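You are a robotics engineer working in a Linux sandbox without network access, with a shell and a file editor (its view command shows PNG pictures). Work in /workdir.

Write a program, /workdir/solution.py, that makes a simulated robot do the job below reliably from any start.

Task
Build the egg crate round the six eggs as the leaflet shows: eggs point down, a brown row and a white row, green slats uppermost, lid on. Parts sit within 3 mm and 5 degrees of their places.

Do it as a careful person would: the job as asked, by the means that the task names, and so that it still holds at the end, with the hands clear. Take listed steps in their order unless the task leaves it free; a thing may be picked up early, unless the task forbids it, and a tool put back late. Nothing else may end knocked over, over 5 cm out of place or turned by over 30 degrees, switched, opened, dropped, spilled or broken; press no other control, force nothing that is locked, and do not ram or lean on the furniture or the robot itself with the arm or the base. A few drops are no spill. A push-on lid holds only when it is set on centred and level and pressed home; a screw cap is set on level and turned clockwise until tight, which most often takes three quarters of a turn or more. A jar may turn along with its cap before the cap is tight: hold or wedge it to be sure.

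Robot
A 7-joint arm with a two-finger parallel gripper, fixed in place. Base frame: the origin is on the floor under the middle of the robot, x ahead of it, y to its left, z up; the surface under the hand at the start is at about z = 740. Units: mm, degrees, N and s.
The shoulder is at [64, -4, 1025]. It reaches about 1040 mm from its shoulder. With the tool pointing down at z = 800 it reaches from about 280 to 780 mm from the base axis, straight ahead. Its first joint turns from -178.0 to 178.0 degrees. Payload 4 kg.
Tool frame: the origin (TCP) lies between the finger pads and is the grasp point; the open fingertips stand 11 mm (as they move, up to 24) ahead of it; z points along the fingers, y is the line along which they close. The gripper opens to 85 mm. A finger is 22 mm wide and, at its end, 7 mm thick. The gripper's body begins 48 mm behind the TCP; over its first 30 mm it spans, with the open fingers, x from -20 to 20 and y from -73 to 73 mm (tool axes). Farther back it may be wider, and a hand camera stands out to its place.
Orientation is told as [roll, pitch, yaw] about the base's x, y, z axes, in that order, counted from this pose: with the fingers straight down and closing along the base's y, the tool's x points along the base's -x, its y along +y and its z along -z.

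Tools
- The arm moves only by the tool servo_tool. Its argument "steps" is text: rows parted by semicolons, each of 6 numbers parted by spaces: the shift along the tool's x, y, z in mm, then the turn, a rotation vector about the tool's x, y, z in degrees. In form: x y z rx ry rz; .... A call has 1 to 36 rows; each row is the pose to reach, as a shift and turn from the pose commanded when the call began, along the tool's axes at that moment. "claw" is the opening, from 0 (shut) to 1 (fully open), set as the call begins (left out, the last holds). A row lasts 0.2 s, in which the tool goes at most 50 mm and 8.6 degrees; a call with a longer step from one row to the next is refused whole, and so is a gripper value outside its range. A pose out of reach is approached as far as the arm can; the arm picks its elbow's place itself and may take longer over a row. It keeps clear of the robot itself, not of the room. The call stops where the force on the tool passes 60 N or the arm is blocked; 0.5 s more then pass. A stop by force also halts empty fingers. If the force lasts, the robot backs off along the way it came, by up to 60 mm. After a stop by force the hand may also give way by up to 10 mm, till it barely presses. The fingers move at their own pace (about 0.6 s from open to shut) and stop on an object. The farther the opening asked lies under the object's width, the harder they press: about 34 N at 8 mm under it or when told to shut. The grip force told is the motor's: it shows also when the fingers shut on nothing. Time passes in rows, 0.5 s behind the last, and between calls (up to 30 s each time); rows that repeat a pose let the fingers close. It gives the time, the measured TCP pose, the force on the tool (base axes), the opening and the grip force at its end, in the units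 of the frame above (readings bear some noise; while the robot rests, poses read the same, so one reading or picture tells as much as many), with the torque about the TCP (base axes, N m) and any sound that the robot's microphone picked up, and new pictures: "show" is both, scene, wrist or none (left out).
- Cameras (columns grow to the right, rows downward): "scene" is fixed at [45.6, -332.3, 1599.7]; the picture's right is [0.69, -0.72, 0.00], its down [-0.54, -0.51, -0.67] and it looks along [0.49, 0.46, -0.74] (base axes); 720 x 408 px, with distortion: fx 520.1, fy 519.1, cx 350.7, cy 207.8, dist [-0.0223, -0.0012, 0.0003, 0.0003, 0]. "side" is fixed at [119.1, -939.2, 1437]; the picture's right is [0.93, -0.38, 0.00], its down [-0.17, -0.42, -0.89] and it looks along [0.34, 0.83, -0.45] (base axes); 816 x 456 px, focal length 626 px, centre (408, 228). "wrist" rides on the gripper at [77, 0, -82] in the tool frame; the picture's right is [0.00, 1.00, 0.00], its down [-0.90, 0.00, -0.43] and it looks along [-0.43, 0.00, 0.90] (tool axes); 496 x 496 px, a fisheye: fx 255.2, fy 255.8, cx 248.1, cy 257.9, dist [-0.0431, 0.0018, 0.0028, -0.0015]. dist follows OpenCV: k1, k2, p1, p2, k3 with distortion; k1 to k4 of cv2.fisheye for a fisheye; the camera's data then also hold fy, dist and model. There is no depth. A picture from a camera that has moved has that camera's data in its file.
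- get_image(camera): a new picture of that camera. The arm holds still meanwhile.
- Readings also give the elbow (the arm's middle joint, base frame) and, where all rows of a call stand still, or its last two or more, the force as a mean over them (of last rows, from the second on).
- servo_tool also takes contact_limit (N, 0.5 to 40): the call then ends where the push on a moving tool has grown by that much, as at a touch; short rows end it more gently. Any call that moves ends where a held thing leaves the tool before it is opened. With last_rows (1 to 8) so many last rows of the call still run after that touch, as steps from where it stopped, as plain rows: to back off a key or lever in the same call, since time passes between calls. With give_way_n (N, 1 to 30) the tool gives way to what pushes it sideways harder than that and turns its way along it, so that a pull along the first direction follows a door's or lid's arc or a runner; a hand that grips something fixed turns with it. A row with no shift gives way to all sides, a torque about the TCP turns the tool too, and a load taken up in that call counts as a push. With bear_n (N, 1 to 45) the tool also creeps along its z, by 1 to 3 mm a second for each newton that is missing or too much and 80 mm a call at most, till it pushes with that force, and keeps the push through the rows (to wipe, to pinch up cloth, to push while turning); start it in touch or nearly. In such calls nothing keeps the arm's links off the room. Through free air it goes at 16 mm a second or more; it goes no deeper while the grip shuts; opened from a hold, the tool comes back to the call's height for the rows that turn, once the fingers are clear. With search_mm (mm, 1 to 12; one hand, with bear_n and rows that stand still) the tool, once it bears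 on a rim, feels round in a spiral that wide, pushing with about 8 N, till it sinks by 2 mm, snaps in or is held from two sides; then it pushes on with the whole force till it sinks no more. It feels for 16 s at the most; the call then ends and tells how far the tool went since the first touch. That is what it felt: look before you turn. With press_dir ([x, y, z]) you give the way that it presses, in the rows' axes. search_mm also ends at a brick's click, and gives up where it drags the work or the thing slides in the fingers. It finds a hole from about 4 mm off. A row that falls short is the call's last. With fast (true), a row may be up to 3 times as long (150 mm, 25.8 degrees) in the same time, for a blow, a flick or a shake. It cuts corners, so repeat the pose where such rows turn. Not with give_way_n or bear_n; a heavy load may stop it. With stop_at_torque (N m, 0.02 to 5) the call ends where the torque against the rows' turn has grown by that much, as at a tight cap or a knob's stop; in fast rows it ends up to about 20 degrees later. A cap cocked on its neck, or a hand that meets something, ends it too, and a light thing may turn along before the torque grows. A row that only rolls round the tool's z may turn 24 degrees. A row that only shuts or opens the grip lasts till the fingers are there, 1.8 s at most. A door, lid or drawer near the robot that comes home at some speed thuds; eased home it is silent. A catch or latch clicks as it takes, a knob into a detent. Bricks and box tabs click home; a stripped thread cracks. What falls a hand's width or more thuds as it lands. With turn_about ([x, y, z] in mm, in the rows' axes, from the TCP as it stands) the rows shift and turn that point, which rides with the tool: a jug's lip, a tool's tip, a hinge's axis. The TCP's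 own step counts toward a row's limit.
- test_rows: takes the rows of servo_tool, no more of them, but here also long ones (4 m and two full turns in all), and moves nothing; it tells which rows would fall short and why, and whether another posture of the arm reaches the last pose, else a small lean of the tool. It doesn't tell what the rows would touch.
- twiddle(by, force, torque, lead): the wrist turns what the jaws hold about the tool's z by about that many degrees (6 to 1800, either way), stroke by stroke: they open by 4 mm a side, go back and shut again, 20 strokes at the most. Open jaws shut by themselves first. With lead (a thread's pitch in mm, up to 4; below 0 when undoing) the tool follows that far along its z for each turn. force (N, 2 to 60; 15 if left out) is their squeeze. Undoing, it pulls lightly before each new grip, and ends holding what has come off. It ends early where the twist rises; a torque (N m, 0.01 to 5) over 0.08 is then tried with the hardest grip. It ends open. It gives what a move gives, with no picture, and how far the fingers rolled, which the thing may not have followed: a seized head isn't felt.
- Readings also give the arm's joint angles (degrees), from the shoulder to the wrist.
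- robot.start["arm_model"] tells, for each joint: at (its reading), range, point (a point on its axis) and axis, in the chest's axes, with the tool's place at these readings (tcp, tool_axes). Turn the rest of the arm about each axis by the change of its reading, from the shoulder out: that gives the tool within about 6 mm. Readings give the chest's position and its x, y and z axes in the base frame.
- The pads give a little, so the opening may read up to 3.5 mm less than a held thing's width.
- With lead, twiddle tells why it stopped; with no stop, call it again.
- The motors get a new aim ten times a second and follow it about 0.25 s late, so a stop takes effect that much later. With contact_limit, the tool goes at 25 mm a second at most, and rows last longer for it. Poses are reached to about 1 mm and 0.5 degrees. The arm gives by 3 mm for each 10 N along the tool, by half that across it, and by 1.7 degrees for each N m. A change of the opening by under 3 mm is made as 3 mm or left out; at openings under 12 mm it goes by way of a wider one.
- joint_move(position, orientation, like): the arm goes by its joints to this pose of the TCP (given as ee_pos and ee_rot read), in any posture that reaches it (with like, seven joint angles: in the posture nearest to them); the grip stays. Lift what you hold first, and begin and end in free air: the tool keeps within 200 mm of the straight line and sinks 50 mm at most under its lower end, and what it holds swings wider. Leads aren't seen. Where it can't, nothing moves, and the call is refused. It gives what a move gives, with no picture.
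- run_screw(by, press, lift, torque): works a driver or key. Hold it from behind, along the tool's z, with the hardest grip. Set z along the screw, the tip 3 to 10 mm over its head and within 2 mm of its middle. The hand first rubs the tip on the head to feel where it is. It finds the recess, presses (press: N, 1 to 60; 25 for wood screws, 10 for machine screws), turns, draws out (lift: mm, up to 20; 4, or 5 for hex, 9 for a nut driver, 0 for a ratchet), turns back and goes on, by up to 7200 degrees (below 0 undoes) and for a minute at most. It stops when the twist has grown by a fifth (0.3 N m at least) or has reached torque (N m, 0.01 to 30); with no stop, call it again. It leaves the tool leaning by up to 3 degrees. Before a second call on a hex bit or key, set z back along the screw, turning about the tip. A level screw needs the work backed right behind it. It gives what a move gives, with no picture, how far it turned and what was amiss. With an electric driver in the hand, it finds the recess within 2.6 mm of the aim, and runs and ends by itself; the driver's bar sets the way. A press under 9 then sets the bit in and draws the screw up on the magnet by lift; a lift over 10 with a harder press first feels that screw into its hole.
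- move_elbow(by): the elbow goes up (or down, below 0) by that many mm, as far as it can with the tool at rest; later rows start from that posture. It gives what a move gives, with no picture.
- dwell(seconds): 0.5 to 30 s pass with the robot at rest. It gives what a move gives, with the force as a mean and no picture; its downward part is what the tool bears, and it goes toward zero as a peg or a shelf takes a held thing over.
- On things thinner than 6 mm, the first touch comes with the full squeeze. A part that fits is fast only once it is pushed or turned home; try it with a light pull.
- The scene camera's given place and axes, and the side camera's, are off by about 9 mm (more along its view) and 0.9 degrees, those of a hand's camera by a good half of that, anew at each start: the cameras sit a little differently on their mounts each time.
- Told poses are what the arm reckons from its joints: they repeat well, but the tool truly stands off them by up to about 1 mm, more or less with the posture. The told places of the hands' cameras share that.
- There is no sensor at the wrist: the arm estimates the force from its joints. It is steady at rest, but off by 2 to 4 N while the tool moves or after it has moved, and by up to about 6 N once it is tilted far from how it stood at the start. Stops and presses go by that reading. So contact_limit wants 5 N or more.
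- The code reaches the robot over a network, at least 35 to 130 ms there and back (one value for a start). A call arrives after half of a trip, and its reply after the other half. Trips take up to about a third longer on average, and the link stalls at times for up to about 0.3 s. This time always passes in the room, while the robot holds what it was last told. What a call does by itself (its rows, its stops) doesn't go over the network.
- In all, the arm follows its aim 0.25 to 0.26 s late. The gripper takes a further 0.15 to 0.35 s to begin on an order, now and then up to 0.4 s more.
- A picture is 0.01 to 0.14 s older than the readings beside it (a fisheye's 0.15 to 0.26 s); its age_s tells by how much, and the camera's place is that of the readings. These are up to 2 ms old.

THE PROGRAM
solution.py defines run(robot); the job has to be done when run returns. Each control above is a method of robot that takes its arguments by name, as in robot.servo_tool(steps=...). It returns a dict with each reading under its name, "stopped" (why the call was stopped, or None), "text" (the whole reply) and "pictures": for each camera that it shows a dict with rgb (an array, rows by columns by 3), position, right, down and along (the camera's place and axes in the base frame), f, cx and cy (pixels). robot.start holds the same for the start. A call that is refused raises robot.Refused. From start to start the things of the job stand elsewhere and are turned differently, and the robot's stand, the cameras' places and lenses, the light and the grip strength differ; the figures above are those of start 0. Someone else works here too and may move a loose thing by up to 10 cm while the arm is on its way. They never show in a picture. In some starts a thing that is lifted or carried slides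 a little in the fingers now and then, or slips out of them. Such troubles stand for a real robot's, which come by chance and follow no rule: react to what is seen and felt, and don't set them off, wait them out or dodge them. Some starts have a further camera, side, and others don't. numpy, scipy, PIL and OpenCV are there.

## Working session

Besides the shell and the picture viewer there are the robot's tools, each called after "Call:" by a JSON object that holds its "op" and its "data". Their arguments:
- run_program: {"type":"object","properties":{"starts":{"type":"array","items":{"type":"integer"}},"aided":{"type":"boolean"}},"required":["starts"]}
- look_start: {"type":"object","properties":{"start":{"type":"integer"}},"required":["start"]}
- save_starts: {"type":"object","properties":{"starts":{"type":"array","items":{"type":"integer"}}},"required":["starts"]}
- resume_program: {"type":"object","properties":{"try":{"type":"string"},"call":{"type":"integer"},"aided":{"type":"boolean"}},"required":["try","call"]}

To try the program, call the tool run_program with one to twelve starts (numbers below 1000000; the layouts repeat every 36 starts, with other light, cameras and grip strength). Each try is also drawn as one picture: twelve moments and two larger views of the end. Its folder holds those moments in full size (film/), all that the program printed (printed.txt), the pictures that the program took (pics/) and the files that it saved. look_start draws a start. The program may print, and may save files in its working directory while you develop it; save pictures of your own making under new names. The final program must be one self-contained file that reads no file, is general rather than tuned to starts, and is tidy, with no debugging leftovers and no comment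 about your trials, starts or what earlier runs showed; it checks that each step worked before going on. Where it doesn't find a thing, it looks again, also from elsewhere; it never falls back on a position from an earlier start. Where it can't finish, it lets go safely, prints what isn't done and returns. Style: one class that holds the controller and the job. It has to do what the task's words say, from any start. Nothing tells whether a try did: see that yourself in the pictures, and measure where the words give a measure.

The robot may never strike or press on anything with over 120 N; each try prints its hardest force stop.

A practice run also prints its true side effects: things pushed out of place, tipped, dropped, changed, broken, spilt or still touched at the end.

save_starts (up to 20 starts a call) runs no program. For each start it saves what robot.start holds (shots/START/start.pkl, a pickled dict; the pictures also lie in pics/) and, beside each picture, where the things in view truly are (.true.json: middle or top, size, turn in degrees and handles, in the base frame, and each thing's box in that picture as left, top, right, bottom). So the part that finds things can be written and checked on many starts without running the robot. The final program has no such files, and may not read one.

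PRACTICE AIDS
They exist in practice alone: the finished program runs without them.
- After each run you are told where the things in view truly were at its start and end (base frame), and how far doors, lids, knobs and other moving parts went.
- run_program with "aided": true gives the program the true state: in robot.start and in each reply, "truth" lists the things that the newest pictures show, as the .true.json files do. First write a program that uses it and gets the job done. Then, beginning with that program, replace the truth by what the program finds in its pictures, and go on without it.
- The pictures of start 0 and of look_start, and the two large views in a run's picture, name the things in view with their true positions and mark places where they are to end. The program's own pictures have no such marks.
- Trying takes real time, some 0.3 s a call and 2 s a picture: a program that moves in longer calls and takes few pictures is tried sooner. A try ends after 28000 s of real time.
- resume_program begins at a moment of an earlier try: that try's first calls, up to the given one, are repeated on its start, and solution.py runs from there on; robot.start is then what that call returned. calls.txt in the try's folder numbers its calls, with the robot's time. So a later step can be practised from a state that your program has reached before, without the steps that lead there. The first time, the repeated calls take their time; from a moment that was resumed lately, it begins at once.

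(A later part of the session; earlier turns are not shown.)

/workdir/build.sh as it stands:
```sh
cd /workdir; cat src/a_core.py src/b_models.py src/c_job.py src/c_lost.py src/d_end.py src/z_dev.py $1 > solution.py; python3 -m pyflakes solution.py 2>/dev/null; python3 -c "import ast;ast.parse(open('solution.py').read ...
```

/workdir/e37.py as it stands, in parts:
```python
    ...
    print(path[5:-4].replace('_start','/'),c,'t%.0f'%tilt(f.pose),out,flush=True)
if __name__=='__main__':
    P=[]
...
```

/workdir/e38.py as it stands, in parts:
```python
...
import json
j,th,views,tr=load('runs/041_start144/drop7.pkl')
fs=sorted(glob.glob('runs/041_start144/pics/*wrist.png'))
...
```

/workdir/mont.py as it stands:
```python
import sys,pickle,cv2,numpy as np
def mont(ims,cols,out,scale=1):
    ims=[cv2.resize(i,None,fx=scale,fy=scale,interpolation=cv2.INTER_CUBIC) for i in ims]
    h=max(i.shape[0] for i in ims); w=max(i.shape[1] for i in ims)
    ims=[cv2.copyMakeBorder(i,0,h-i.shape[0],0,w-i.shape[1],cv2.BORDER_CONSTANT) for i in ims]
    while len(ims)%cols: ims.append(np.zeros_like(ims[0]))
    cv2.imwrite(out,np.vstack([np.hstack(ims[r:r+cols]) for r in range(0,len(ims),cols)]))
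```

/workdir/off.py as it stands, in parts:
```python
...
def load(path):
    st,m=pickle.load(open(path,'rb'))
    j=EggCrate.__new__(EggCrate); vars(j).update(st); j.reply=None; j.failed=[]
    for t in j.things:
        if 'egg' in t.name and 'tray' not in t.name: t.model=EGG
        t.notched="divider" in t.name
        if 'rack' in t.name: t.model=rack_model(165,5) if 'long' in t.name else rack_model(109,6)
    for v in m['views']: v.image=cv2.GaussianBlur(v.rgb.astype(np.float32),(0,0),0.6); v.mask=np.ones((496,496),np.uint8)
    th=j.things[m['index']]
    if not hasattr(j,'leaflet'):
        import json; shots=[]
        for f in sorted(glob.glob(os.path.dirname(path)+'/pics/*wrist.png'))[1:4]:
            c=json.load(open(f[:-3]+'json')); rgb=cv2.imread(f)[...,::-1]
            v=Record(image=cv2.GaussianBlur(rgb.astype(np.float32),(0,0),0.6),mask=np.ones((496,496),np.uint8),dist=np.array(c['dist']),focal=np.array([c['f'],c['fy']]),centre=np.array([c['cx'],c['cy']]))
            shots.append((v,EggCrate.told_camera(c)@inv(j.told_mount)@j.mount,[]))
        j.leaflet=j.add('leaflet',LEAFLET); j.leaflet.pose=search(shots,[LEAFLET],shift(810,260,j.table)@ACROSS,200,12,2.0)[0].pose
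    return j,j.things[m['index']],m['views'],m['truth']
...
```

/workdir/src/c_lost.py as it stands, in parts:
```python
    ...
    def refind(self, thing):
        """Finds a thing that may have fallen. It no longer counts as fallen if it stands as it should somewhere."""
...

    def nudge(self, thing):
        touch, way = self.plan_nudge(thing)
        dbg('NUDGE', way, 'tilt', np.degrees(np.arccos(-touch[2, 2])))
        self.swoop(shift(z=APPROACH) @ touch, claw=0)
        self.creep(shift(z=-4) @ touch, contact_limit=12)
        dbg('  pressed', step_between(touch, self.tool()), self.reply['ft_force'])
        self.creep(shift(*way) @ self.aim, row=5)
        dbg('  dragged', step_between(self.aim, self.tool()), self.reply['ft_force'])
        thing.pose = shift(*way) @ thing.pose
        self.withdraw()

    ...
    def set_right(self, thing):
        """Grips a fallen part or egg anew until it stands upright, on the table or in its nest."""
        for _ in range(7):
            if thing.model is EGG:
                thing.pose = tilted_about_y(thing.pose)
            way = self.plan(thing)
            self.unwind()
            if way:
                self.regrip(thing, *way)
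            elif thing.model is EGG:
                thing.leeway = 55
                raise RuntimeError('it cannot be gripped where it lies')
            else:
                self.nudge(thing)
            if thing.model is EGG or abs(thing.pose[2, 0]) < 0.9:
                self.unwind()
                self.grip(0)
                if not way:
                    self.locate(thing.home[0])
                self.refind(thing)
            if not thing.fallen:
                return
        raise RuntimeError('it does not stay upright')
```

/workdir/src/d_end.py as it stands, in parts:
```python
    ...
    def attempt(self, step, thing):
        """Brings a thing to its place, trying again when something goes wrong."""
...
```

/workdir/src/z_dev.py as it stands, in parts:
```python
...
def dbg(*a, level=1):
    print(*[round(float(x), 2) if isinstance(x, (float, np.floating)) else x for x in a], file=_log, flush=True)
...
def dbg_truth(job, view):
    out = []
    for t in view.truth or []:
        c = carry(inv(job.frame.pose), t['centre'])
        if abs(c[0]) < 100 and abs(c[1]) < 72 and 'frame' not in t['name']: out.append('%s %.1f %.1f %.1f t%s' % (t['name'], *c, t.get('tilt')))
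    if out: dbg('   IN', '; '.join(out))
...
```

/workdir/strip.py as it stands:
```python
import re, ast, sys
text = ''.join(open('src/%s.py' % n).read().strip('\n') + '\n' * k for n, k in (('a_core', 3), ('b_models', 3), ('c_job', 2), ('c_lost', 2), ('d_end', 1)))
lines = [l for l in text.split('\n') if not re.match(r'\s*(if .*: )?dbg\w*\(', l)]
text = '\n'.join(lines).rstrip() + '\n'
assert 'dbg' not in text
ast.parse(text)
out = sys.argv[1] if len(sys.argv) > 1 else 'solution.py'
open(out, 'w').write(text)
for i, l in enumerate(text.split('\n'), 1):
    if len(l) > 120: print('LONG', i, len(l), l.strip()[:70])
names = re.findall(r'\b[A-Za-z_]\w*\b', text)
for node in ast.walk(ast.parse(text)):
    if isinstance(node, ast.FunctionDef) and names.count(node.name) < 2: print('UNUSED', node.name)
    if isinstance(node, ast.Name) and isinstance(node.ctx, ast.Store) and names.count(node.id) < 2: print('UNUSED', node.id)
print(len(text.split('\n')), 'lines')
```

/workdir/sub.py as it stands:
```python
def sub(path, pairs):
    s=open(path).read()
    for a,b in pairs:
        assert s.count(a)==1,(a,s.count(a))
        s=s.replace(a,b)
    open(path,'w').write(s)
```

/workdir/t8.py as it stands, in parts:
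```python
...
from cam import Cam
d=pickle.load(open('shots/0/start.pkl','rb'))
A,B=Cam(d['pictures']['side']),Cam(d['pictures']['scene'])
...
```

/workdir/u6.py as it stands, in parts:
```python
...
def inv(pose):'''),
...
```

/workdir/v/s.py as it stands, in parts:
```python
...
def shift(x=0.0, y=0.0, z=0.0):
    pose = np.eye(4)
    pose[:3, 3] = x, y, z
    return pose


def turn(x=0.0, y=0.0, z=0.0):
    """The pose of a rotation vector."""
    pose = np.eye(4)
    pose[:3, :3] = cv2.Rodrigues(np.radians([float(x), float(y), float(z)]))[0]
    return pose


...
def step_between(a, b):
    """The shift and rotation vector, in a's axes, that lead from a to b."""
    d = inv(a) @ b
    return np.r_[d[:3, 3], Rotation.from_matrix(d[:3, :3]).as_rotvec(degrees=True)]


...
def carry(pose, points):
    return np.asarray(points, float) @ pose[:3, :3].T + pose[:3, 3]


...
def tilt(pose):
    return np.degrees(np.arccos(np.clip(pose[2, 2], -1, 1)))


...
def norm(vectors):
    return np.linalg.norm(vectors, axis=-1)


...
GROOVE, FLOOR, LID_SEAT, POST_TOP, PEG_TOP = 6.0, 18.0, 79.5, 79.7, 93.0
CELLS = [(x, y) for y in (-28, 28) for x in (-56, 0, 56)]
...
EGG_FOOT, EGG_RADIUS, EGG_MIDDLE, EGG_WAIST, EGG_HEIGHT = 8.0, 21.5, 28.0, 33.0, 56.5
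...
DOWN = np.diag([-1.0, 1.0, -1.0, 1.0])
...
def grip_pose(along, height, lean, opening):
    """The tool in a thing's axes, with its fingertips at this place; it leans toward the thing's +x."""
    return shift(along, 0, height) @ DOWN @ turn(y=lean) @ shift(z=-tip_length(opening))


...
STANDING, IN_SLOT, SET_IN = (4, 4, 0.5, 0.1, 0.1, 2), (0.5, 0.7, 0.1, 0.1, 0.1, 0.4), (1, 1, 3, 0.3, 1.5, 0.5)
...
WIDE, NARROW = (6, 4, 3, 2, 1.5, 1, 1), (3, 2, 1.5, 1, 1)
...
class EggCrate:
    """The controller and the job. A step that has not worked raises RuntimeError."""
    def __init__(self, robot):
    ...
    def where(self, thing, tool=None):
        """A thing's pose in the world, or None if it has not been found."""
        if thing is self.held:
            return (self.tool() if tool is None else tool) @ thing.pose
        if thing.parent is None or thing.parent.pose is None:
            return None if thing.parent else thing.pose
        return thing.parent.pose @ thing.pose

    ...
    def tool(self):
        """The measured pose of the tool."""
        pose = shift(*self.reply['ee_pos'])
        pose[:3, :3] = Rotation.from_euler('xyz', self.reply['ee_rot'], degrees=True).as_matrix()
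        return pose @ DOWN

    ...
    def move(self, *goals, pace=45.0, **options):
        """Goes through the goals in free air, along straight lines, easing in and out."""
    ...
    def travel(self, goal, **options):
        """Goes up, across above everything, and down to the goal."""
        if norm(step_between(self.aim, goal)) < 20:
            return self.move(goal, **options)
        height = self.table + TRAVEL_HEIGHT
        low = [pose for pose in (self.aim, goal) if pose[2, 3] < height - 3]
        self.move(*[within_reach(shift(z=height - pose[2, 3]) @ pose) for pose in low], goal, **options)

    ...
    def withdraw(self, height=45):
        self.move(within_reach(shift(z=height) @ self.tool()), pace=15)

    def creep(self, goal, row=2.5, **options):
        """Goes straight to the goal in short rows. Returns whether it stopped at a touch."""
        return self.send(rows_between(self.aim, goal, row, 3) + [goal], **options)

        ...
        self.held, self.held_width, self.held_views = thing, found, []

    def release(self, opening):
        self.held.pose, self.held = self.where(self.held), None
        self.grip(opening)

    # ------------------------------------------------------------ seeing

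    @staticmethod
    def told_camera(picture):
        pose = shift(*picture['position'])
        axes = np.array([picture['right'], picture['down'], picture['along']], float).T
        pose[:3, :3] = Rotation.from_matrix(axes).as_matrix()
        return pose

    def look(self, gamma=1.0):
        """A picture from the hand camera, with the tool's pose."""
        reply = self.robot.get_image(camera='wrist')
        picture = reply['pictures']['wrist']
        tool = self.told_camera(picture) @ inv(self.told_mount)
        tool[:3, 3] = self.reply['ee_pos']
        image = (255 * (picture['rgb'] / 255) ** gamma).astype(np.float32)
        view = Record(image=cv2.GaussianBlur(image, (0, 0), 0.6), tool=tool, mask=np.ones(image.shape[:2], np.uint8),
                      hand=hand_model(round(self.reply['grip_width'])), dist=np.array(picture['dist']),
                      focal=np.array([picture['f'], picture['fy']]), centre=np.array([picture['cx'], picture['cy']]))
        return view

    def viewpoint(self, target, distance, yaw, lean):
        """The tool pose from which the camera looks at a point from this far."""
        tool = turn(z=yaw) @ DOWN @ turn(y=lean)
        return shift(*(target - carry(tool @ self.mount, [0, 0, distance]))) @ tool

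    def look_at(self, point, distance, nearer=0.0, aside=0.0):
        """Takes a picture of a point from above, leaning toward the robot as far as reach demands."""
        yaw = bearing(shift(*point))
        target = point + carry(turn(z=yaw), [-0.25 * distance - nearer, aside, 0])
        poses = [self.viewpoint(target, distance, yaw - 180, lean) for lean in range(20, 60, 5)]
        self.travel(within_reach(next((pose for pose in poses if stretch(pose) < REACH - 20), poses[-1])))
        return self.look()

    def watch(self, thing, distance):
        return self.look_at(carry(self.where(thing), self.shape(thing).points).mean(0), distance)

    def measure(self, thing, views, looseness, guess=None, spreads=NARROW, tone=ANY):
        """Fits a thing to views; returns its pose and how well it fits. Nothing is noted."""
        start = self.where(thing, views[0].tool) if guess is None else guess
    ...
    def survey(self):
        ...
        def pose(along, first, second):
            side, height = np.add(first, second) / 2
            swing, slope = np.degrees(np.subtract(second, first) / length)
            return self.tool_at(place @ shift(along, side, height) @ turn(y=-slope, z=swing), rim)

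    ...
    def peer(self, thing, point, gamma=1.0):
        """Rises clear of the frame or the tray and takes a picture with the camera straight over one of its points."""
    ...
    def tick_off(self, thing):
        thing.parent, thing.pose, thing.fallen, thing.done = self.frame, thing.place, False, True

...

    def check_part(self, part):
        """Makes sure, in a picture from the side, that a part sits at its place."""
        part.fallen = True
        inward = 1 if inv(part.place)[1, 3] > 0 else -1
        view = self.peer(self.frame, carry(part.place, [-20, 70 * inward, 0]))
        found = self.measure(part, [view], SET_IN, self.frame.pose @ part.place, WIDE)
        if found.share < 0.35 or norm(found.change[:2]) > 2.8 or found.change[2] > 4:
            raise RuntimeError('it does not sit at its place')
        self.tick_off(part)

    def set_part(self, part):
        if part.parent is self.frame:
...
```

View /workdir/v/m.png

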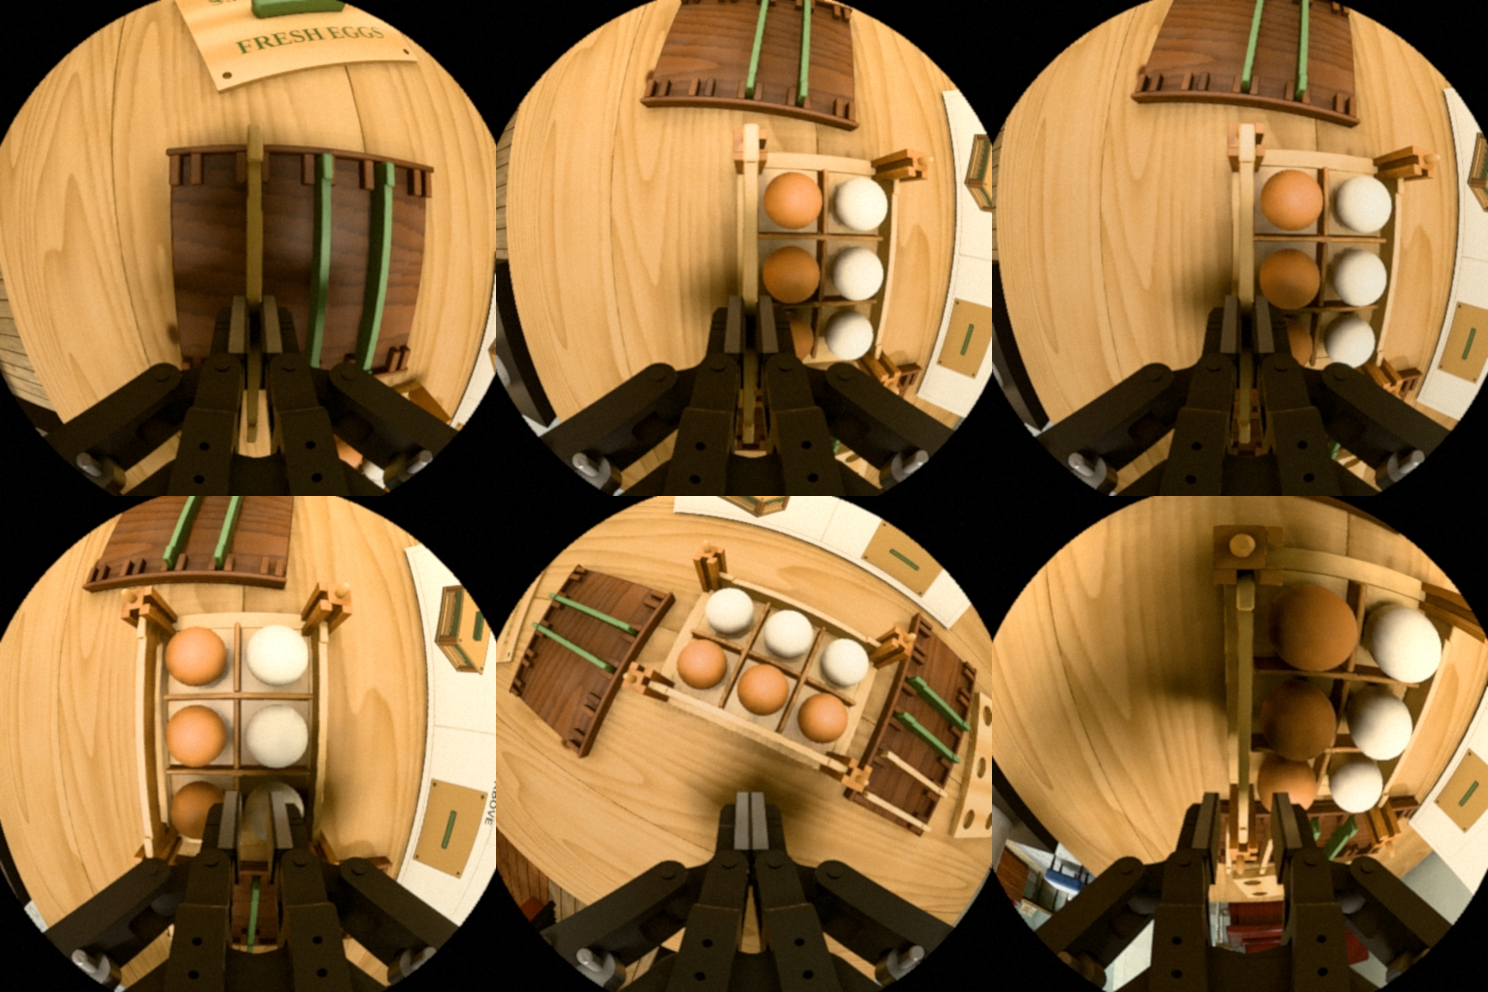

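```bash
cd /workdir && python3 - <<'E'
from mont import *
a=cv2.imread('runs/043_start29/pics/291_wrist.png')[30:360,100:430]
b=cv2.imread('runs/043_start29/pics/293_wrist.png')[20:350,100:430]
c=cv2.imread('runs/043_start29/pics/285_wrist.png')[20:350,80:410]
d=cv2.imread('runs/043_start29/pics/289_wrist.png')[20:350,80:410]
mont([a,b,c,d],2,'v/m.png',2.2)
E
```

```text
(no output)
```

View /workdir/v/m.png

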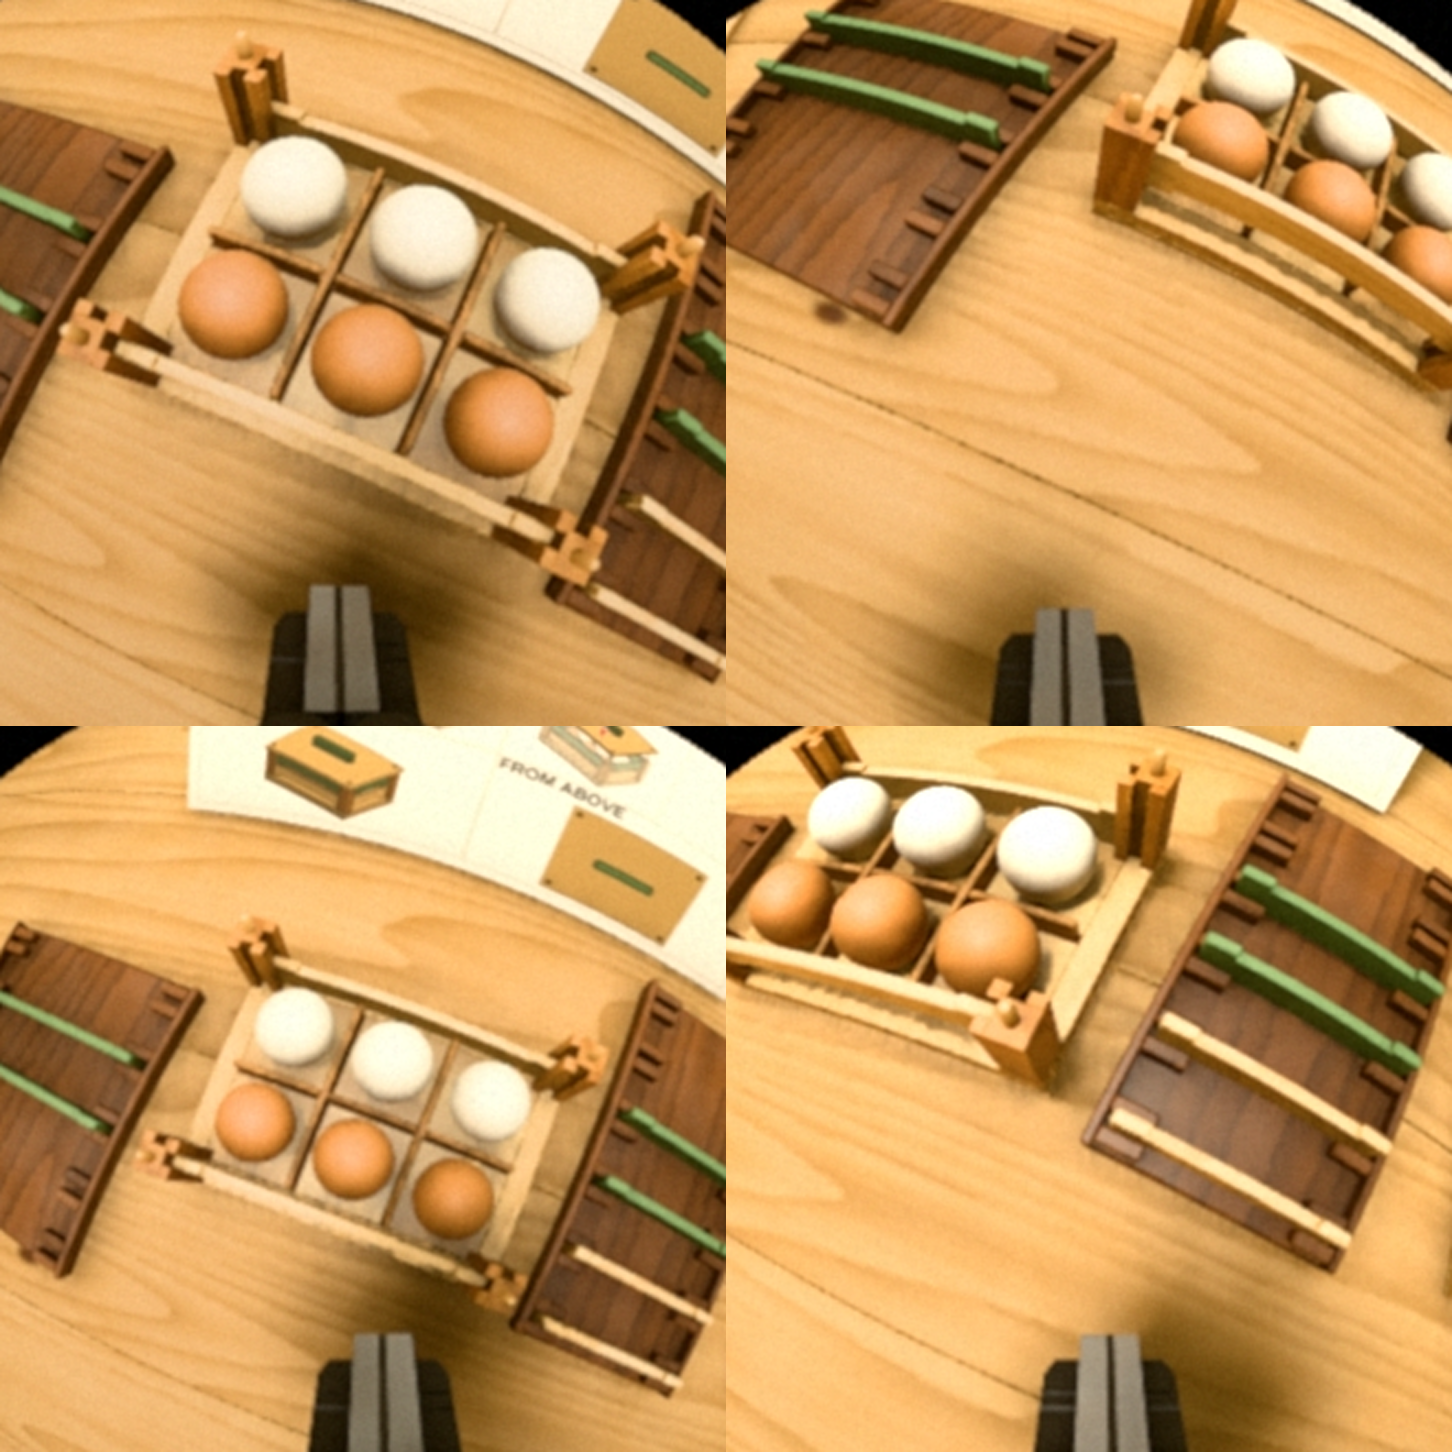

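```bash
cd /workdir && awk '$2>415 && $2<457' runs/043_start29/calls.txt; cat > x16.py <<'E'


def run(robot):
    j = EggCrate(robot)
    def show(tag):
        r = robot.get_image(camera='wrist'); r2 = robot.get_image(camera='scene')
        for t in (r.get('truth') or []):
            if t['name'] in ('long slat', 'egg crate frame', 'cross divider') and abs(t['centre'][1] - 238) < 60:
                dbg(tag, t['name'], t['centre'], t.get('yaw'), t.get('tilt'))
        return r
    r = show('before')
    f = [t for t in r['truth'] if 'frame' in t['name']][0]
    frame = shift(*f['centre'][:2], 740) @ turn(z=f['yaw'])
    top = frame @ shift(0, -63, FLOOR) @ grip_pose(0, 26, 0, 0)
    j.travel(shift(z=50) @ top, claw=0)
    for h in range(34, 2, -3):
        j.creep(shift(z=h) @ top)
        dbg(h, step_between(top, j.tool()), j.reply['ft_force'])
    j.withdraw(80)
    j.move(shift(x=60) @ j.aim)
    show('after')
E
sh build.sh x16.py
```

```text
232 416.0 s servo_tool
233 417.2 s servo_tool
234 418.1 s servo_tool
235 418.2 s get_image
236 419.2 s servo_tool
237 427.0 s servo_tool
238 434.8 s servo_tool
239 435.7 s servo_tool
240 439.3 s servo_tool
241 440.4 s servo_tool
242 442.8 s servo_tool
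243 442.9 s get_image
244 444.8 s servo_tool
245 446.4 s servo_tool
246 450.6 s joint_move
247 451.6 s servo_tool
248 453.5 s servo_tool
249 453.6 s get_image
250 456.1 s servo_tool
251 456.1 s get_image
```

Call:
{"op": "resume_program", "data": {"try": "043_start29", "call": 243, "aided": true}}

```text
start 29: the program ran to its end; ended at 463 s after 18 calls; force stops 0; side effects: none; picture: runs/044_start29/film.png
truly, at the start (base frame, mm): egg crate frame middle [628.0, 231.0, 786.0], turned -89.0 degrees; long slat middle [488.0, 474.0, 763.0], turned -96.0 degrees; short slat middle [557.0, 48.0, 763.0], turned -92.0 degrees; long slat middle [532.0, 469.0, 763.0], turned -96.0 degrees; short slat middle [601.0, 47.0, 763.0], turned -92.0 degrees; long slat middle [576.0, 465.0, 763.0], turned -96.0 degrees; short slat middle [645.0, 45.0, 763.0], turned -92.0 degrees; long slat middle [620.0, 460.0, 763.0], turned -96.0 degrees; short slat middle [689.0, 44.0, 763.0], turned -92.0 degrees; long divider middle [663.0, 455.0, 762.0], turned -96.0 degrees; cross divider middle [733.0, 42.0, 762.0], turned -92.0 degrees; cross divider middle [777.0, 41.0, 762.0], turned -92.0 degrees; brown egg middle [593.0, -109.0, 776.0], turned -76.0 degrees; brown egg middle [667.0, -91.0, 776.0], turned -76.0 degrees; brown egg middle [741.0, -72.0, 776.0], turned -76.0 degrees; white egg middle [611.0, -183.0, 776.0], turned -76.0 degrees
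truly, at the end (base frame, mm): egg crate frame middle [628.0, 234.0, 786.0], turned -89.0 degrees; long slat middle [688.0, 235.0, 773.0], turned -89.0 degrees; short slat middle [557.0, 48.0, 763.0], turned -92.0 degrees; long slat middle [568.0, 233.0, 773.0], turned -89.0 degrees; short slat middle [601.0, 47.0, 763.0], turned -92.0 degrees; long slat middle [575.0, 465.0, 763.0], turned -96.0 degrees; short slat middle [645.0, 45.0, 763.0], turned -92.0 degrees; long slat middle [619.0, 460.0, 763.0], turned -96.0 degrees; short slat middle [689.0, 44.0, 763.0], turned -92.0 degrees; long divider middle [628.0, 234.0, 760.0], turned -89.0 degrees; cross divider middle [628.0, 262.0, 760.0], turned -179.0 degrees; cross divider middle [629.0, 206.0, 760.0], turned -179.0 degrees; brown egg middle [600.0, 290.0, 775.0], turned 76.0 degrees; brown egg middle [600.0, 234.0, 775.0], turned -104.0 degrees; brown egg middle [601.0, 178.0, 775.0], turned 166.0 degrees; white egg middle [656.0, 290.0, 775.0], turned -14.0 degrees
```

```bash
cd /workdir; cut -c1-150 runs/044_start29/dbg.txt
```

```text
before egg crate frame [628.0, 234.0, 786.0] -89.0 0
before long slat [688.0, 235.0, 773.0] -89.0 0
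before long slat [568.0, 233.0, 794.0] -89.0 2
before cross divider [628.0, 262.0, 760.0] -179.0 0
before cross divider [629.0, 206.0, 760.0] -179.0 0
move [564.96 232.87 857.76] -89 err [ 0.33 -0.15 -0.34 -0.08  0.1   0.01] st 574 t 445.2
34 [ -0.2   -0.11 -33.74  -0.1    0.1    0.  ] [0.1, -1.5, 0.8]
31 [  0.2    0.19 -30.74  -0.1    0.1    0.  ] [-0.3, -0.7, 0.5]
28 [  0.19   0.29 -28.54  -0.2    0.1    0.  ] [-0.5, -0.4, 0.0]
25 [ -0.1   -0.11 -24.94  -0.1    0.1    0.  ] [0.2, -0.3, -0.8]
22 [ -0.     0.09 -21.74  -0.1    0.1    0.  ] [0.4, 0.0, -1.1]
19 [ -0.01   0.49 -19.24  -0.2    0.1    0.  ] [0.2, 0.7, -1.6]
16 [ -0.31   0.49 -15.74  -0.1    0.1    0.  ] [-0.1, 0.1, -1.5]
13 [ -0.11   0.49 -13.14  -0.1    0.1    0.  ] [-0.9, -0.7, -1.7]
10 [-0.4   0.18 -9.64 -0.1   0.1   0.  ] [-0.8, -1.3, -1.3]
7 [-0.41  0.38 -6.54 -0.1   0.1   0.  ] [-0.4, -1.8, -0.7]
4 [-0.5   0.18 -4.04 -0.2   0.1   0.  ] [0.0, -1.4, -0.8]
move [565.23 232.42 891.81] -89 err [-0.31 -0.23  0.01  0.03 -0.02  0.01] st 582 t 461.5
move [625.2  232.33 891.84] -89 err [-0.74  0.48  0.44  0.12 -0.01  0.01] st 635 t 462.8
after egg crate frame [628.0, 234.0, 786.0] -89.0 0
after long slat [688.0, 235.0, 773.0] -89.0 0
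after long slat [568.0, 233.0, 773.0] -89.0 0
after cross divider [628.0, 262.0, 760.0] -179.0 0
after cross divider [629.0, 206.0, 760.0] -179.0 0
```

```bash
cd /workdir && python3 - <<'E'
from sub import sub
sub('src/c_lost.py', [
("""    def nudge(self, thing):
""", """    def hangs(self, thing):
        \"\"\"Whether a thing is a slat that has stuck on its way down its slots.\"\"\"
        *aside, height = carry(inv(self.frame.pose @ thing.place), self.where(thing)[:3, 3])
        return (any(thing is slat for slat in self.slats) and norm(aside) < 3.5 and tilt(self.where(thing)) < 8
                and 0 < height < POST_TOP - 5 - thing.place[2, 3])

    def press_down(self, slat):
        \"\"\"Pushes a slat down its slots with the shut fingers, which keep to the side away from the eggs.\"\"\"
        outward = -np.sign(inv(slat.place)[1, 3])
        touch = self.frame.pose @ slat.place @ shift(y=3 * outward) @ grip_pose(0, slat.top + 4, 15, 0)
        self.travel(shift(z=70) @ touch, claw=0)
        self.creep(touch, contact_limit=15)
        dbg('PRESSED DOWN', step_between(touch, self.tool()), self.reply['ft_force'])
        self.withdraw(70)

    def nudge(self, thing):
"""),
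])
sub('src/d_end.py', [
("""            self.refind(thing)
        if thing.fallen and thing is not self.lid:
""", """            self.refind(thing)
        if thing.fallen and self.hangs(thing):
            self.press_down(thing)
            self.refind(thing)
        if thing.fallen and thing is not self.lid:
"""),
])
E
cat > x17.py <<'E'


def run(robot):
    j = EggCrate(robot)
    for egg, cell in zip(j.eggs, CELLS):
        egg.place = shift(*cell, EGG_FOOT); egg.colour = np.array([200, 120, 60.])
    for t in j.dividers + j.eggs + j.slats[:2]: j.tick_off(t)
    j.sort_eggs = lambda: None
    j.survey()
    j.slats[1].done = False
    j.attempt(j.set_part, j.slats[1])
    dbg('OK', j.reply['time_s'])
    for s in j.slats[2:4]:
        j.attempt(j.set_part, s)
    for s in j.slats[:4]:
        j.press_down(s)
        dbg_truth(j, j.watch(j.frame, 300))
E
sh build.sh x17.py
```

```text
(no output)
```

Call:
{"op": "resume_program", "data": {"try": "043_start29", "call": 243, "aided": true}}

```text
start 29: the program crashed; ended at 484 s after 24 calls; force stops 0; side effects: none; picture: runs/045_start29/film.png
truly, at the start (base frame, mm): egg crate frame middle [628.0, 231.0, 786.0], turned -89.0 degrees; long slat middle [488.0, 474.0, 763.0], turned -96.0 degrees; short slat middle [557.0, 48.0, 763.0], turned -92.0 degrees; long slat middle [532.0, 469.0, 763.0], turned -96.0 degrees; short slat middle [601.0, 47.0, 763.0], turned -92.0 degrees; long slat middle [576.0, 465.0, 763.0], turned -96.0 degrees; short slat middle [645.0, 45.0, 763.0], turned -92.0 degrees; long slat middle [620.0, 460.0, 763.0], turned -96.0 degrees; short slat middle [689.0, 44.0, 763.0], turned -92.0 degrees; long divider middle [663.0, 455.0, 762.0], turned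 -96.0 degrees; cross divider middle [733.0, 42.0, 762.0], turned -92.0 degrees; cross divider middle [777.0, 41.0, 762.0], turned -92.0 degrees; brown egg middle [593.0, -109.0, 776.0], turned -76.0 degrees; brown egg middle [667.0, -91.0, 776.0], turned -76.0 degrees; brown egg middle [741.0, -72.0, 776.0], turned -76.0 degrees; white egg middle [611.0, -183.0, 776.0], turned -76.0 degrees
truly, at the end (base frame, mm): egg crate frame middle [628.0, 234.0, 786.0], turned -89.0 degrees; long slat middle [688.0, 235.0, 773.0], turned -89.0 degrees; short slat middle [557.0, 48.0, 763.0], turned -92.0 degrees; long slat middle [568.0, 233.0, 794.0], turned -89.0 degrees; short slat middle [601.0, 47.0, 763.0], turned -92.0 degrees; long slat middle [575.0, 465.0, 763.0], turned -96.0 degrees; short slat middle [645.0, 45.0, 763.0], turned -92.0 degrees; long slat middle [619.0, 460.0, 763.0], turned -96.0 degrees; short slat middle [689.0, 44.0, 763.0], turned -92.0 degrees; long divider middle [628.0, 234.0, 760.0], turned -89.0 degrees; cross divider middle [628.0, 262.0, 760.0], turned -179.0 degrees; cross divider middle [629.0, 206.0, 760.0], turned -179.0 degrees; brown egg middle [600.0, 290.0, 775.0], turned 76.0 degrees; brown egg middle [600.0, 234.0, 775.0], turned -104.0 degrees; brown egg middle [601.0, 178.0, 775.0], turned 166.0 degrees; white egg middle [656.0, 290.0, 775.0], turned -14.0 degrees
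Traceback (most recent call last):
  File "solution.py", line 1969, in run
    j.survey()
    ~~~~~~~~^^
  File "solution.py", line 1031, in survey
    self.calibrate()
    ~~~~~~~~~~~~~~^^
  File "solution.py", line 1021, in calibrate
    raise RuntimeError('the pictures of the frame do not agree')
RuntimeError: the pictures of the frame do not agree
```

```bash
cd /workdir && cat > e39.py <<'E'
from off import *
import json
def replay(run):
    fs=sorted(glob.glob(run+'/pics/*wrist.png')); cs=[json.load(open(f[:-3]+'json')) for f in fs]
    pic=lambda i: dict(cs[i],rgb=cv2.imread(fs[i])[...,::-1])
    st=pickle.load(open('shots/0/start.pkl','rb')) if 0 else None
    j=EggCrate.__new__(EggCrate)
    cam0=EggCrate.told_camera(cs[0])
    return j,fs,cs,pic
if __name__=='__main__':
    run=sys.argv[1]; j,fs,cs,pic=replay(run)
    st,_=pickle.load(open('runs/041_start144/drop7.pkl','rb')); tm=st['told_mount']
    T=EggCrate.told_camera(cs[0])@inv(tm)
    class R:
        Refused=KeyError; n=0
        start=dict(ee_pos=T[:3,3],ee_rot=Rotation.from_matrix((T@inv(DOWN))[:3,:3]).as_euler('xyz',degrees=True),pictures=dict(wrist=pic(0)),grip_width=0,time_s=0)
        def get_image(s,camera):
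            s.n+=1; j.reply=dict(j.reply,ee_pos=(EggCrate.told_camera(cs[s.n])@inv(tm))[:3,3]); return dict(pictures=dict(wrist=pic(s.n)))
    j.__init__(R()); j.travel=j.grip=j.unwind=lambda *a,**k:None
    j.survey()
    np.set_printoptions(precision=5)
    print('MOUNT =',(inv(j.told_mount)@j.mount).round(5).tolist()); print('TAB =',j.table)
    print('POSES =',{t.name:t.pose.round(4).tolist() for t in (j.frame,j.tray,j.long_rack,j.short_rack,j.lid,j.leaflet)})
E
python3 e39.py runs/043_start29 > v/p.txt; cut -c1-200 v/p.txt; (echo; echo; cat v/p.txt; sed 's/^    j.survey()$/    j.mount = j.told_mount @ np.array(MOUNT); j.table = TAB\n    for t in j.things:\n        if t.name in POSES: t.pose = np.array(POSES[t.name])\n    j.locate(j.frame)/' x17.py) > x18.py; sh build.sh x18.py
```

```text
MOUNT = [[0.99998, 0.00138, -0.00598, -1.77518], [-0.00137, 1.0, 0.00068, -0.62436], [0.00598, -0.00067, 0.99998, 8.79337], [0.0, 0.0, 0.0, 1.0]]
TAB = 742.1462903104355
POSES = {'frame': [[0.0186, 0.9998, 0.0, 627.6718], [-0.9998, 0.0186, 0.0, 230.9575], [0.0, 0.0, 1.0, 742.1463], [0.0, 0.0, 0.0, 1.0]], 'egg tray': [[0.971, -0.2391, 0.0, 675.8051], [0.2391, 0.971, 0.
```

Call:
{"op": "resume_program", "data": {"try": "043_start29", "call": 243, "aided": true}}

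```text
start 29: the program crashed; ended at 469 s after 19 calls; force stops 0; side effects: none; picture: runs/046_start29/film.png
truly, at the start (base frame, mm): egg crate frame middle [628.0, 231.0, 786.0], turned -89.0 degrees; long slat middle [488.0, 474.0, 763.0], turned -96.0 degrees; short slat middle [557.0, 48.0, 763.0], turned -92.0 degrees; long slat middle [532.0, 469.0, 763.0], turned -96.0 degrees; short slat middle [601.0, 47.0, 763.0], turned -92.0 degrees; long slat middle [576.0, 465.0, 763.0], turned -96.0 degrees; short slat middle [645.0, 45.0, 763.0], turned -92.0 degrees; long slat middle [620.0, 460.0, 763.0], turned -96.0 degrees; short slat middle [689.0, 44.0, 763.0], turned -92.0 degrees; long divider middle [663.0, 455.0, 762.0], turned -96.0 degrees; cross divider middle [733.0, 42.0, 762.0], turned -92.0 degrees; cross divider middle [777.0, 41.0, 762.0], turned -92.0 degrees; brown egg middle [593.0, -109.0, 776.0], turned -76.0 degrees; brown egg middle [667.0, -91.0, 776.0], turned -76.0 degrees; brown egg middle [741.0, -72.0, 776.0], turned -76.0 degrees; white egg middle [611.0, -183.0, 776.0], turned -76.0 degrees
truly, at the end (base frame, mm): egg crate frame middle [628.0, 234.0, 786.0], turned -89.0 degrees; long slat middle [688.0, 235.0, 773.0], turned -89.0 degrees; short slat middle [557.0, 48.0, 763.0], turned -92.0 degrees; long slat middle [568.0, 233.0, 794.0], turned -89.0 degrees; short slat middle [601.0, 47.0, 763.0], turned -92.0 degrees; long slat middle [575.0, 465.0, 763.0], turned -96.0 degrees; short slat middle [645.0, 45.0, 763.0], turned -92.0 degrees; long slat middle [619.0, 460.0, 763.0], turned -96.0 degrees; short slat middle [689.0, 44.0, 763.0], turned -92.0 degrees; long divider middle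 [628.0, 234.0, 760.0], turned -89.0 degrees; cross divider middle [628.0, 262.0, 760.0], turned -179.0 degrees; cross divider middle [629.0, 206.0, 760.0], turned -179.0 degrees; brown egg middle [600.0, 290.0, 775.0], turned 76.0 degrees; brown egg middle [600.0, 234.0, 775.0], turned -104.0 degrees; brown egg middle [601.0, 178.0, 775.0], turned 166.0 degrees; white egg middle [656.0, 290.0, 775.0], turned -14.0 degrees
The long plain slat: it does not sit at its place.
Traceback (most recent call last):
  File "solution.py", line 1866, in attempt
    return step(thing)
  File "solution.py", line 1300, in set_part
    return self.check_part(part)
           ~~~~~~~~~~~~~~~^^^^^^
  File "solution.py", line 1295, in check_part
    raise RuntimeError('it does not sit at its place')
RuntimeError: it does not sit at its place

During handling of the above exception, another exception occurred:

Traceback (most recent call last):
  File "solution.py", line 1979, in run
    j.attempt(j.set_part, j.slats[1])
    ~~~~~~~~~^^^^^^^^^^^^^^^^^^^^^^^^
  File "solution.py", line 1870, in attempt
    self.insist(lambda: self.recover(thing), 5)
    ~~~~~~~~~~~^^^^^^^^^^^^^^^^^^^^^^^^^^^^^^^^
  File "solution.py", line 1853, in insist
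    return action()
  File "solution.py", line 1870, in <lambda>
    self.insist(lambda: self.recover(thing), 5)
                        ~~~~~~~~~~~~^^^^^^^
  File "solution.py", line 1842, in recover
    self.refind(thing)
    ~~~~~~~~~~~^^^^^^^
  File "solution.py", line 1633, in refind
    pose = self.search_round(thing, last[:3, 3], [last] + [parent.pose @ pose for parent, pose in stands])
  File "solution.py", line 1606, in search_round
    dbg_drop(self, thing, views)
    ~~~~~~~~^^^^^^^^^^^^^^^^^^^^
  File "solution.py", line 1951, in dbg_drop
    dbg_state(job, 'drop%d.pkl' % len(_drops), views=vs, index=[i for i, t in enumerate(job.things) if t is thing][0], truth=[t for v in views for t in v.truth or []])
    ~~~~~~~~~^^^^^^^^^^^^^^^^^^^^^^^^^^^^^^^^^^^^^^^^^^^^^^^^^^^^^^^^^^^^^^^^^^^^^^^^^^^^^^^^^^^^^^^^^^^^^^^^^^^^^^^^^^^^^^^^^^^^^^^^^^^^^^^^^^^^^^^^^^^^^^^^^^^^^^^^^^
  File "solution.py", line 1941, in dbg_state
    _pk.dump(({k: v for k, v in vars(job).items() if k not in ('robot', 'views', 'reply')}, more), open(name, 'wb'))
    ~~~~~~~~^^^^^^^^^^^^^^^^^^^^^^^^^^^^^^^^^^^^^^^^^^^^^^^^^^^^^^^^^^^^^^^^^^^^^^^^^^^^^^^^^^^^^^^^^^^^^^^^^^^^^^^^
AttributeError: Can't get local object 'run.<locals>.<lambda>'
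```

```bash
cd /workdir && sed -i '/sort_eggs = lambda/d' x18.py && sh build.sh x18.py
```

```text
(no output)
```

Call:
{"op": "resume_program", "data": {"try": "043_start29", "call": 243, "aided": true}}

```text
start 29: the program ran to its end; ended at 712 s after 109 calls; force stops 0; side effects: none; picture: runs/047_start29/film.png
truly, at the start (base frame, mm): egg crate frame middle [628.0, 231.0, 786.0], turned -89.0 degrees; long slat middle [488.0, 474.0, 763.0], turned -96.0 degrees; short slat middle [557.0, 48.0, 763.0], turned -92.0 degrees; long slat middle [532.0, 469.0, 763.0], turned -96.0 degrees; short slat middle [601.0, 47.0, 763.0], turned -92.0 degrees; long slat middle [576.0, 465.0, 763.0], turned -96.0 degrees; short slat middle [645.0, 45.0, 763.0], turned -92.0 degrees; long slat middle [620.0, 460.0, 763.0], turned -96.0 degrees; short slat middle [689.0, 44.0, 763.0], turned -92.0 degrees; long divider middle [663.0, 455.0, 762.0], turned -96.0 degrees; cross divider middle [733.0, 42.0, 762.0], turned -92.0 degrees; cross divider middle [777.0, 41.0, 762.0], turned -92.0 degrees; brown egg middle [593.0, -109.0, 776.0], turned -76.0 degrees; brown egg middle [667.0, -91.0, 776.0], turned -76.0 degrees; brown egg middle [741.0, -72.0, 776.0], turned -76.0 degrees; white egg middle [611.0, -183.0, 776.0], turned -76.0 degrees
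truly, at the end (base frame, mm): egg crate frame middle [632.0, 234.0, 786.0], turned -89.0 degrees; long slat middle [692.0, 235.0, 773.0], turned -89.0 degrees; short slat middle [631.0, 322.0, 773.0], turned -179.0 degrees; long slat middle [572.0, 234.0, 773.0], turned -89.0 degrees; short slat middle [633.0, 146.0, 773.0], turned -180.0 degrees; long slat middle [575.0, 465.0, 763.0], turned -96.0 degrees; short slat middle [645.0, 45.0, 763.0], turned -92.0 degrees; long slat middle [619.0, 460.0, 763.0], turned -96.0 degrees; short slat middle [689.0, 44.0, 763.0], turned -92.0 degrees; long divider middle [632.0, 234.0, 760.0], turned -89.0 degrees; cross divider middle [632.0, 262.0, 760.0], turned -179.0 degrees; cross divider middle [633.0, 206.0, 760.0], turned -179.0 degrees; brown egg middle [603.0, 290.0, 775.0], turned 76.0 degrees; brown egg middle [604.0, 234.0, 775.0], turned -104.0 degrees; brown egg middle [605.0, 178.0, 775.0], turned 166.0 degrees; white egg middle [659.0, 290.0, 775.0], turned -14.0 degrees
The long plain slat: it does not sit at its place.
Trying again, since the fingers missed it.
```

```bash
cd /workdir; grep -E "FOUND|PRESSED|PLAN|TROUBLE|^OK|LEFT|IN " runs/047_start29/dbg.txt | cut -c1-420 | sed -E 's/(long|cross) divider[^;]*; //g; s/brown egg/b/g; s/white egg/w/g'
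```

```text
LEFT long plain slat [ 0.1  -0.03 -0.01  0.    0.06  0.01] 0.29 70
   IN long slat -0.5 59.3 31.1 t0; long slat -0.1 -60.7 52.1 t2; b -56.7 -28.0 33.1 t0; b -0.7 -28.7 33.1 t0; b 55.3 -28.4 33.1 t0; w -55.9 28.0 33.1 t0
TROUBLE long plain slat it does not sit at its place 450.2 [598.2, 236.8, 867.2]
FOUND long plain slat drop1 0.73/422 [575. 234. 797.] tilt 34 pitch -3 | err [6.7 0.9 3.3] tilt 2 t 468.6
FOUND at None True
PLAN faces w 6/24 (yaw -88 tilt 46 cam -0.5 strain 0.55) -> (yaw -90 tilt 30 cam -0.5 strain 0.27) [360. 220. 742.] up [0. 0. 1.] t 504.2
TROUBLE again the fingers missed it
FOUND long plain slat drop2 0.84/560 [572. 234. 774.] tilt 1 pitch -0 | err [-0.4  0.   0.9] tilt 0 t 539.1
FOUND at frame False
LEFT long plain slat [-0.18  0.07  0.22 -0.01 -0.32 -0.11] 0.7 78
   IN long slat 0.3 60.6 31.2 t0; long slat -0.7 -59.4 31.2 t0; b -56.5 -27.9 33.2 t0; b -0.5 -27.4 33.2 t0; b 55.5 -27.8 33.2 t0; w -56.0 28.1 33.2 t0
OK 552.6
LEFT short plain slat [ 0.08  0.    0.05 -0.05 -0.   -0.04] 0.92 131
   IN long slat 0.6 60.2 31.5 t0; short slat -88.0 0.1 31.5 t0; long slat 0.4 -59.8 31.5 t0; b -56.3 -28.2 33.5 t0; b -0.3 -27.8 33.5 t0; b 55.7 -28.3 33.5 t0; w -55.7 27.8 33.5 t0
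LEFT short plain slat [ 0.19 -0.08  0.37  0.02  0.31 -0.1 ] 0.86 131
   IN long slat -0.1 60.0 31.4 t0; short slat -87.7 -0.0 31.4 t0; long slat -0.4 -60.0 31.4 t0; short slat 88.3 0.0 31.4 t0; b -56.0 -28.4 33.4 t0; b -0.0 -28.0 33.4 t0; b 56.0 -27.6 33.4 t0; w -55.4 27.6 33.4 t0
PRESSED DOWN [ 0.49 -0.16  0.42  0.04 -0.1  -0.16] [-1.0, -1.4, 0.6]
   IN long slat -0.1 60.0 31.4 t0; short slat -87.7 -0.0 31.4 t0; long slat -0.4 -60.0 31.4 t0; short slat 88.3 0.0 31.4 t0; b -56.0 -28.4 33.4 t0; b -0.0 -28.0 33.4 t0; b 56.0 -27.6 33.4 t0; w -55.4 27.6 33.4 t0
PRESSED DOWN [ 0.25 -0.07  0.15  0.02  0.3  -0.06] [-2.0, -0.5, -0.1]
   IN long slat -0.1 60.0 31.4 t0; short slat -87.7 -0.0 31.4 t0; long slat -0.4 -60.0 31.4 t0; short slat 88.3 0.0 31.4 t0; b -56.0 -28.4 33.4 t0; b -0.0 -28.0 33.4 t0; b 56.0 -27.6 33.4 t0; w -55.4 27.6 33.4 t0
PRESSED DOWN [-0.07  0.2   0.06 -0.06  0.1  -0.16] [-2.4, -1.5, -1.0]
   IN long slat -0.1 60.0 31.4 t0; short slat -87.7 -0.0 31.4 t0; long slat -0.4 -60.0 31.4 t0; short slat 88.3 0.0 31.4 t0; b -56.0 -28.4 33.4 t0; b -0.0 -28.0 33.4 t0; b 56.0 -27.6 33.4 t0; w -55.4 27.6 33.4 t0
PRESSED DOWN [-0.11 -0.09  0.57  0.04 -0.1  -0.16] [1.5, 1.0, 1.5]
   IN long slat -0.1 60.0 31.4 t0; short slat -87.7 -0.0 31.4 t0; long slat -0.4 -60.0 31.4 t0; short slat 88.3 0.0 31.4 t0; b -56.0 -28.4 33.4 t0; b -0.0 -28.0 33.4 t0; b 56.0 -27.6 33.4 t0; w -55.4 27.6 33.4 t0
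```

```bash
cd /workdir && cp src_bak12/c_lost.py src_bak12/d_end.py src/ && python3 - <<'E'
from sub import sub
sub('src/c_job.py', [
("""    def check_part(self, part):
        \"\"\"Makes sure, in a picture from the side, that a part sits at its place.\"\"\"
        part.fallen = True
        inward = 1 if inv(part.place)[1, 3] > 0 else -1
        view = self.peer(self.frame, carry(part.place, [-20, 70 * inward, 0]))
        found = self.measure(part, [view], SET_IN, self.frame.pose @ part.place, WIDE)
        dbg('LEFT', part.name, found.change, found.share, found.count); dbg_truth(self, view)
        if found.share < 0.35 or norm(found.change[:2]) > 2.8 or found.change[2] > 4:
            raise RuntimeError('it does not sit at its place')
        self.tick_off(part)
""", """    @staticmethod
    def inward(part):
        \"\"\"The sign of the part's y that points from its place to the frame's middle.\"\"\"
        return 1 if inv(part.place)[1, 3] > 0 else -1

    def sits(self, part):
        \"\"\"Whether a picture from the side shows the part at its place.\"\"\"
        view = self.peer(self.frame, carry(part.place, [-20, 70 * self.inward(part), 0]))
        found = self.measure(part, [view], SET_IN, self.frame.pose @ part.place, WIDE)
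        dbg('LEFT', part.name, found.change, found.share, found.count); dbg_truth(self, view)
        return found.share > 0.35 and norm(found.change[:2]) < 2.8 and found.change[2] < 4

    def press_down(self, slat):
        \"\"\"Pushes a slat down its slots with the shut fingers, which keep to the side away from the eggs.\"\"\"
        touch = self.frame.pose @ slat.place @ shift(y=-3 * self.inward(slat)) @ grip_pose(0, slat.top + 4, 15, 0)
        self.travel(shift(z=70) @ touch, claw=0)
        self.creep(touch, contact_limit=10)
        dbg('PRESSED DOWN', step_between(touch, self.tool()), self.reply['ft_force'])

    def check_part(self, part):
        \"\"\"Makes sure that a part sits at its place. One that was let go with a gap may have stuck on its way down.\"\"\"
        part.fallen = True
        sits = self.sits(part)
        if part.gap and not sits:
            self.press_down(part)
            sits = self.sits(part)
        if not sits:
            raise RuntimeError('it does not sit at its place')
        self.tick_off(part)
"""),
])
s=open('x18.py').read()
s=s[:s.index("    for s in j.slats[2:4]")]
open('x18.py','w').write(s)
E
python3 strip.py v/s.py; sh build.sh x18.py
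```

```text
UNUSED __init__
1853 lines
```

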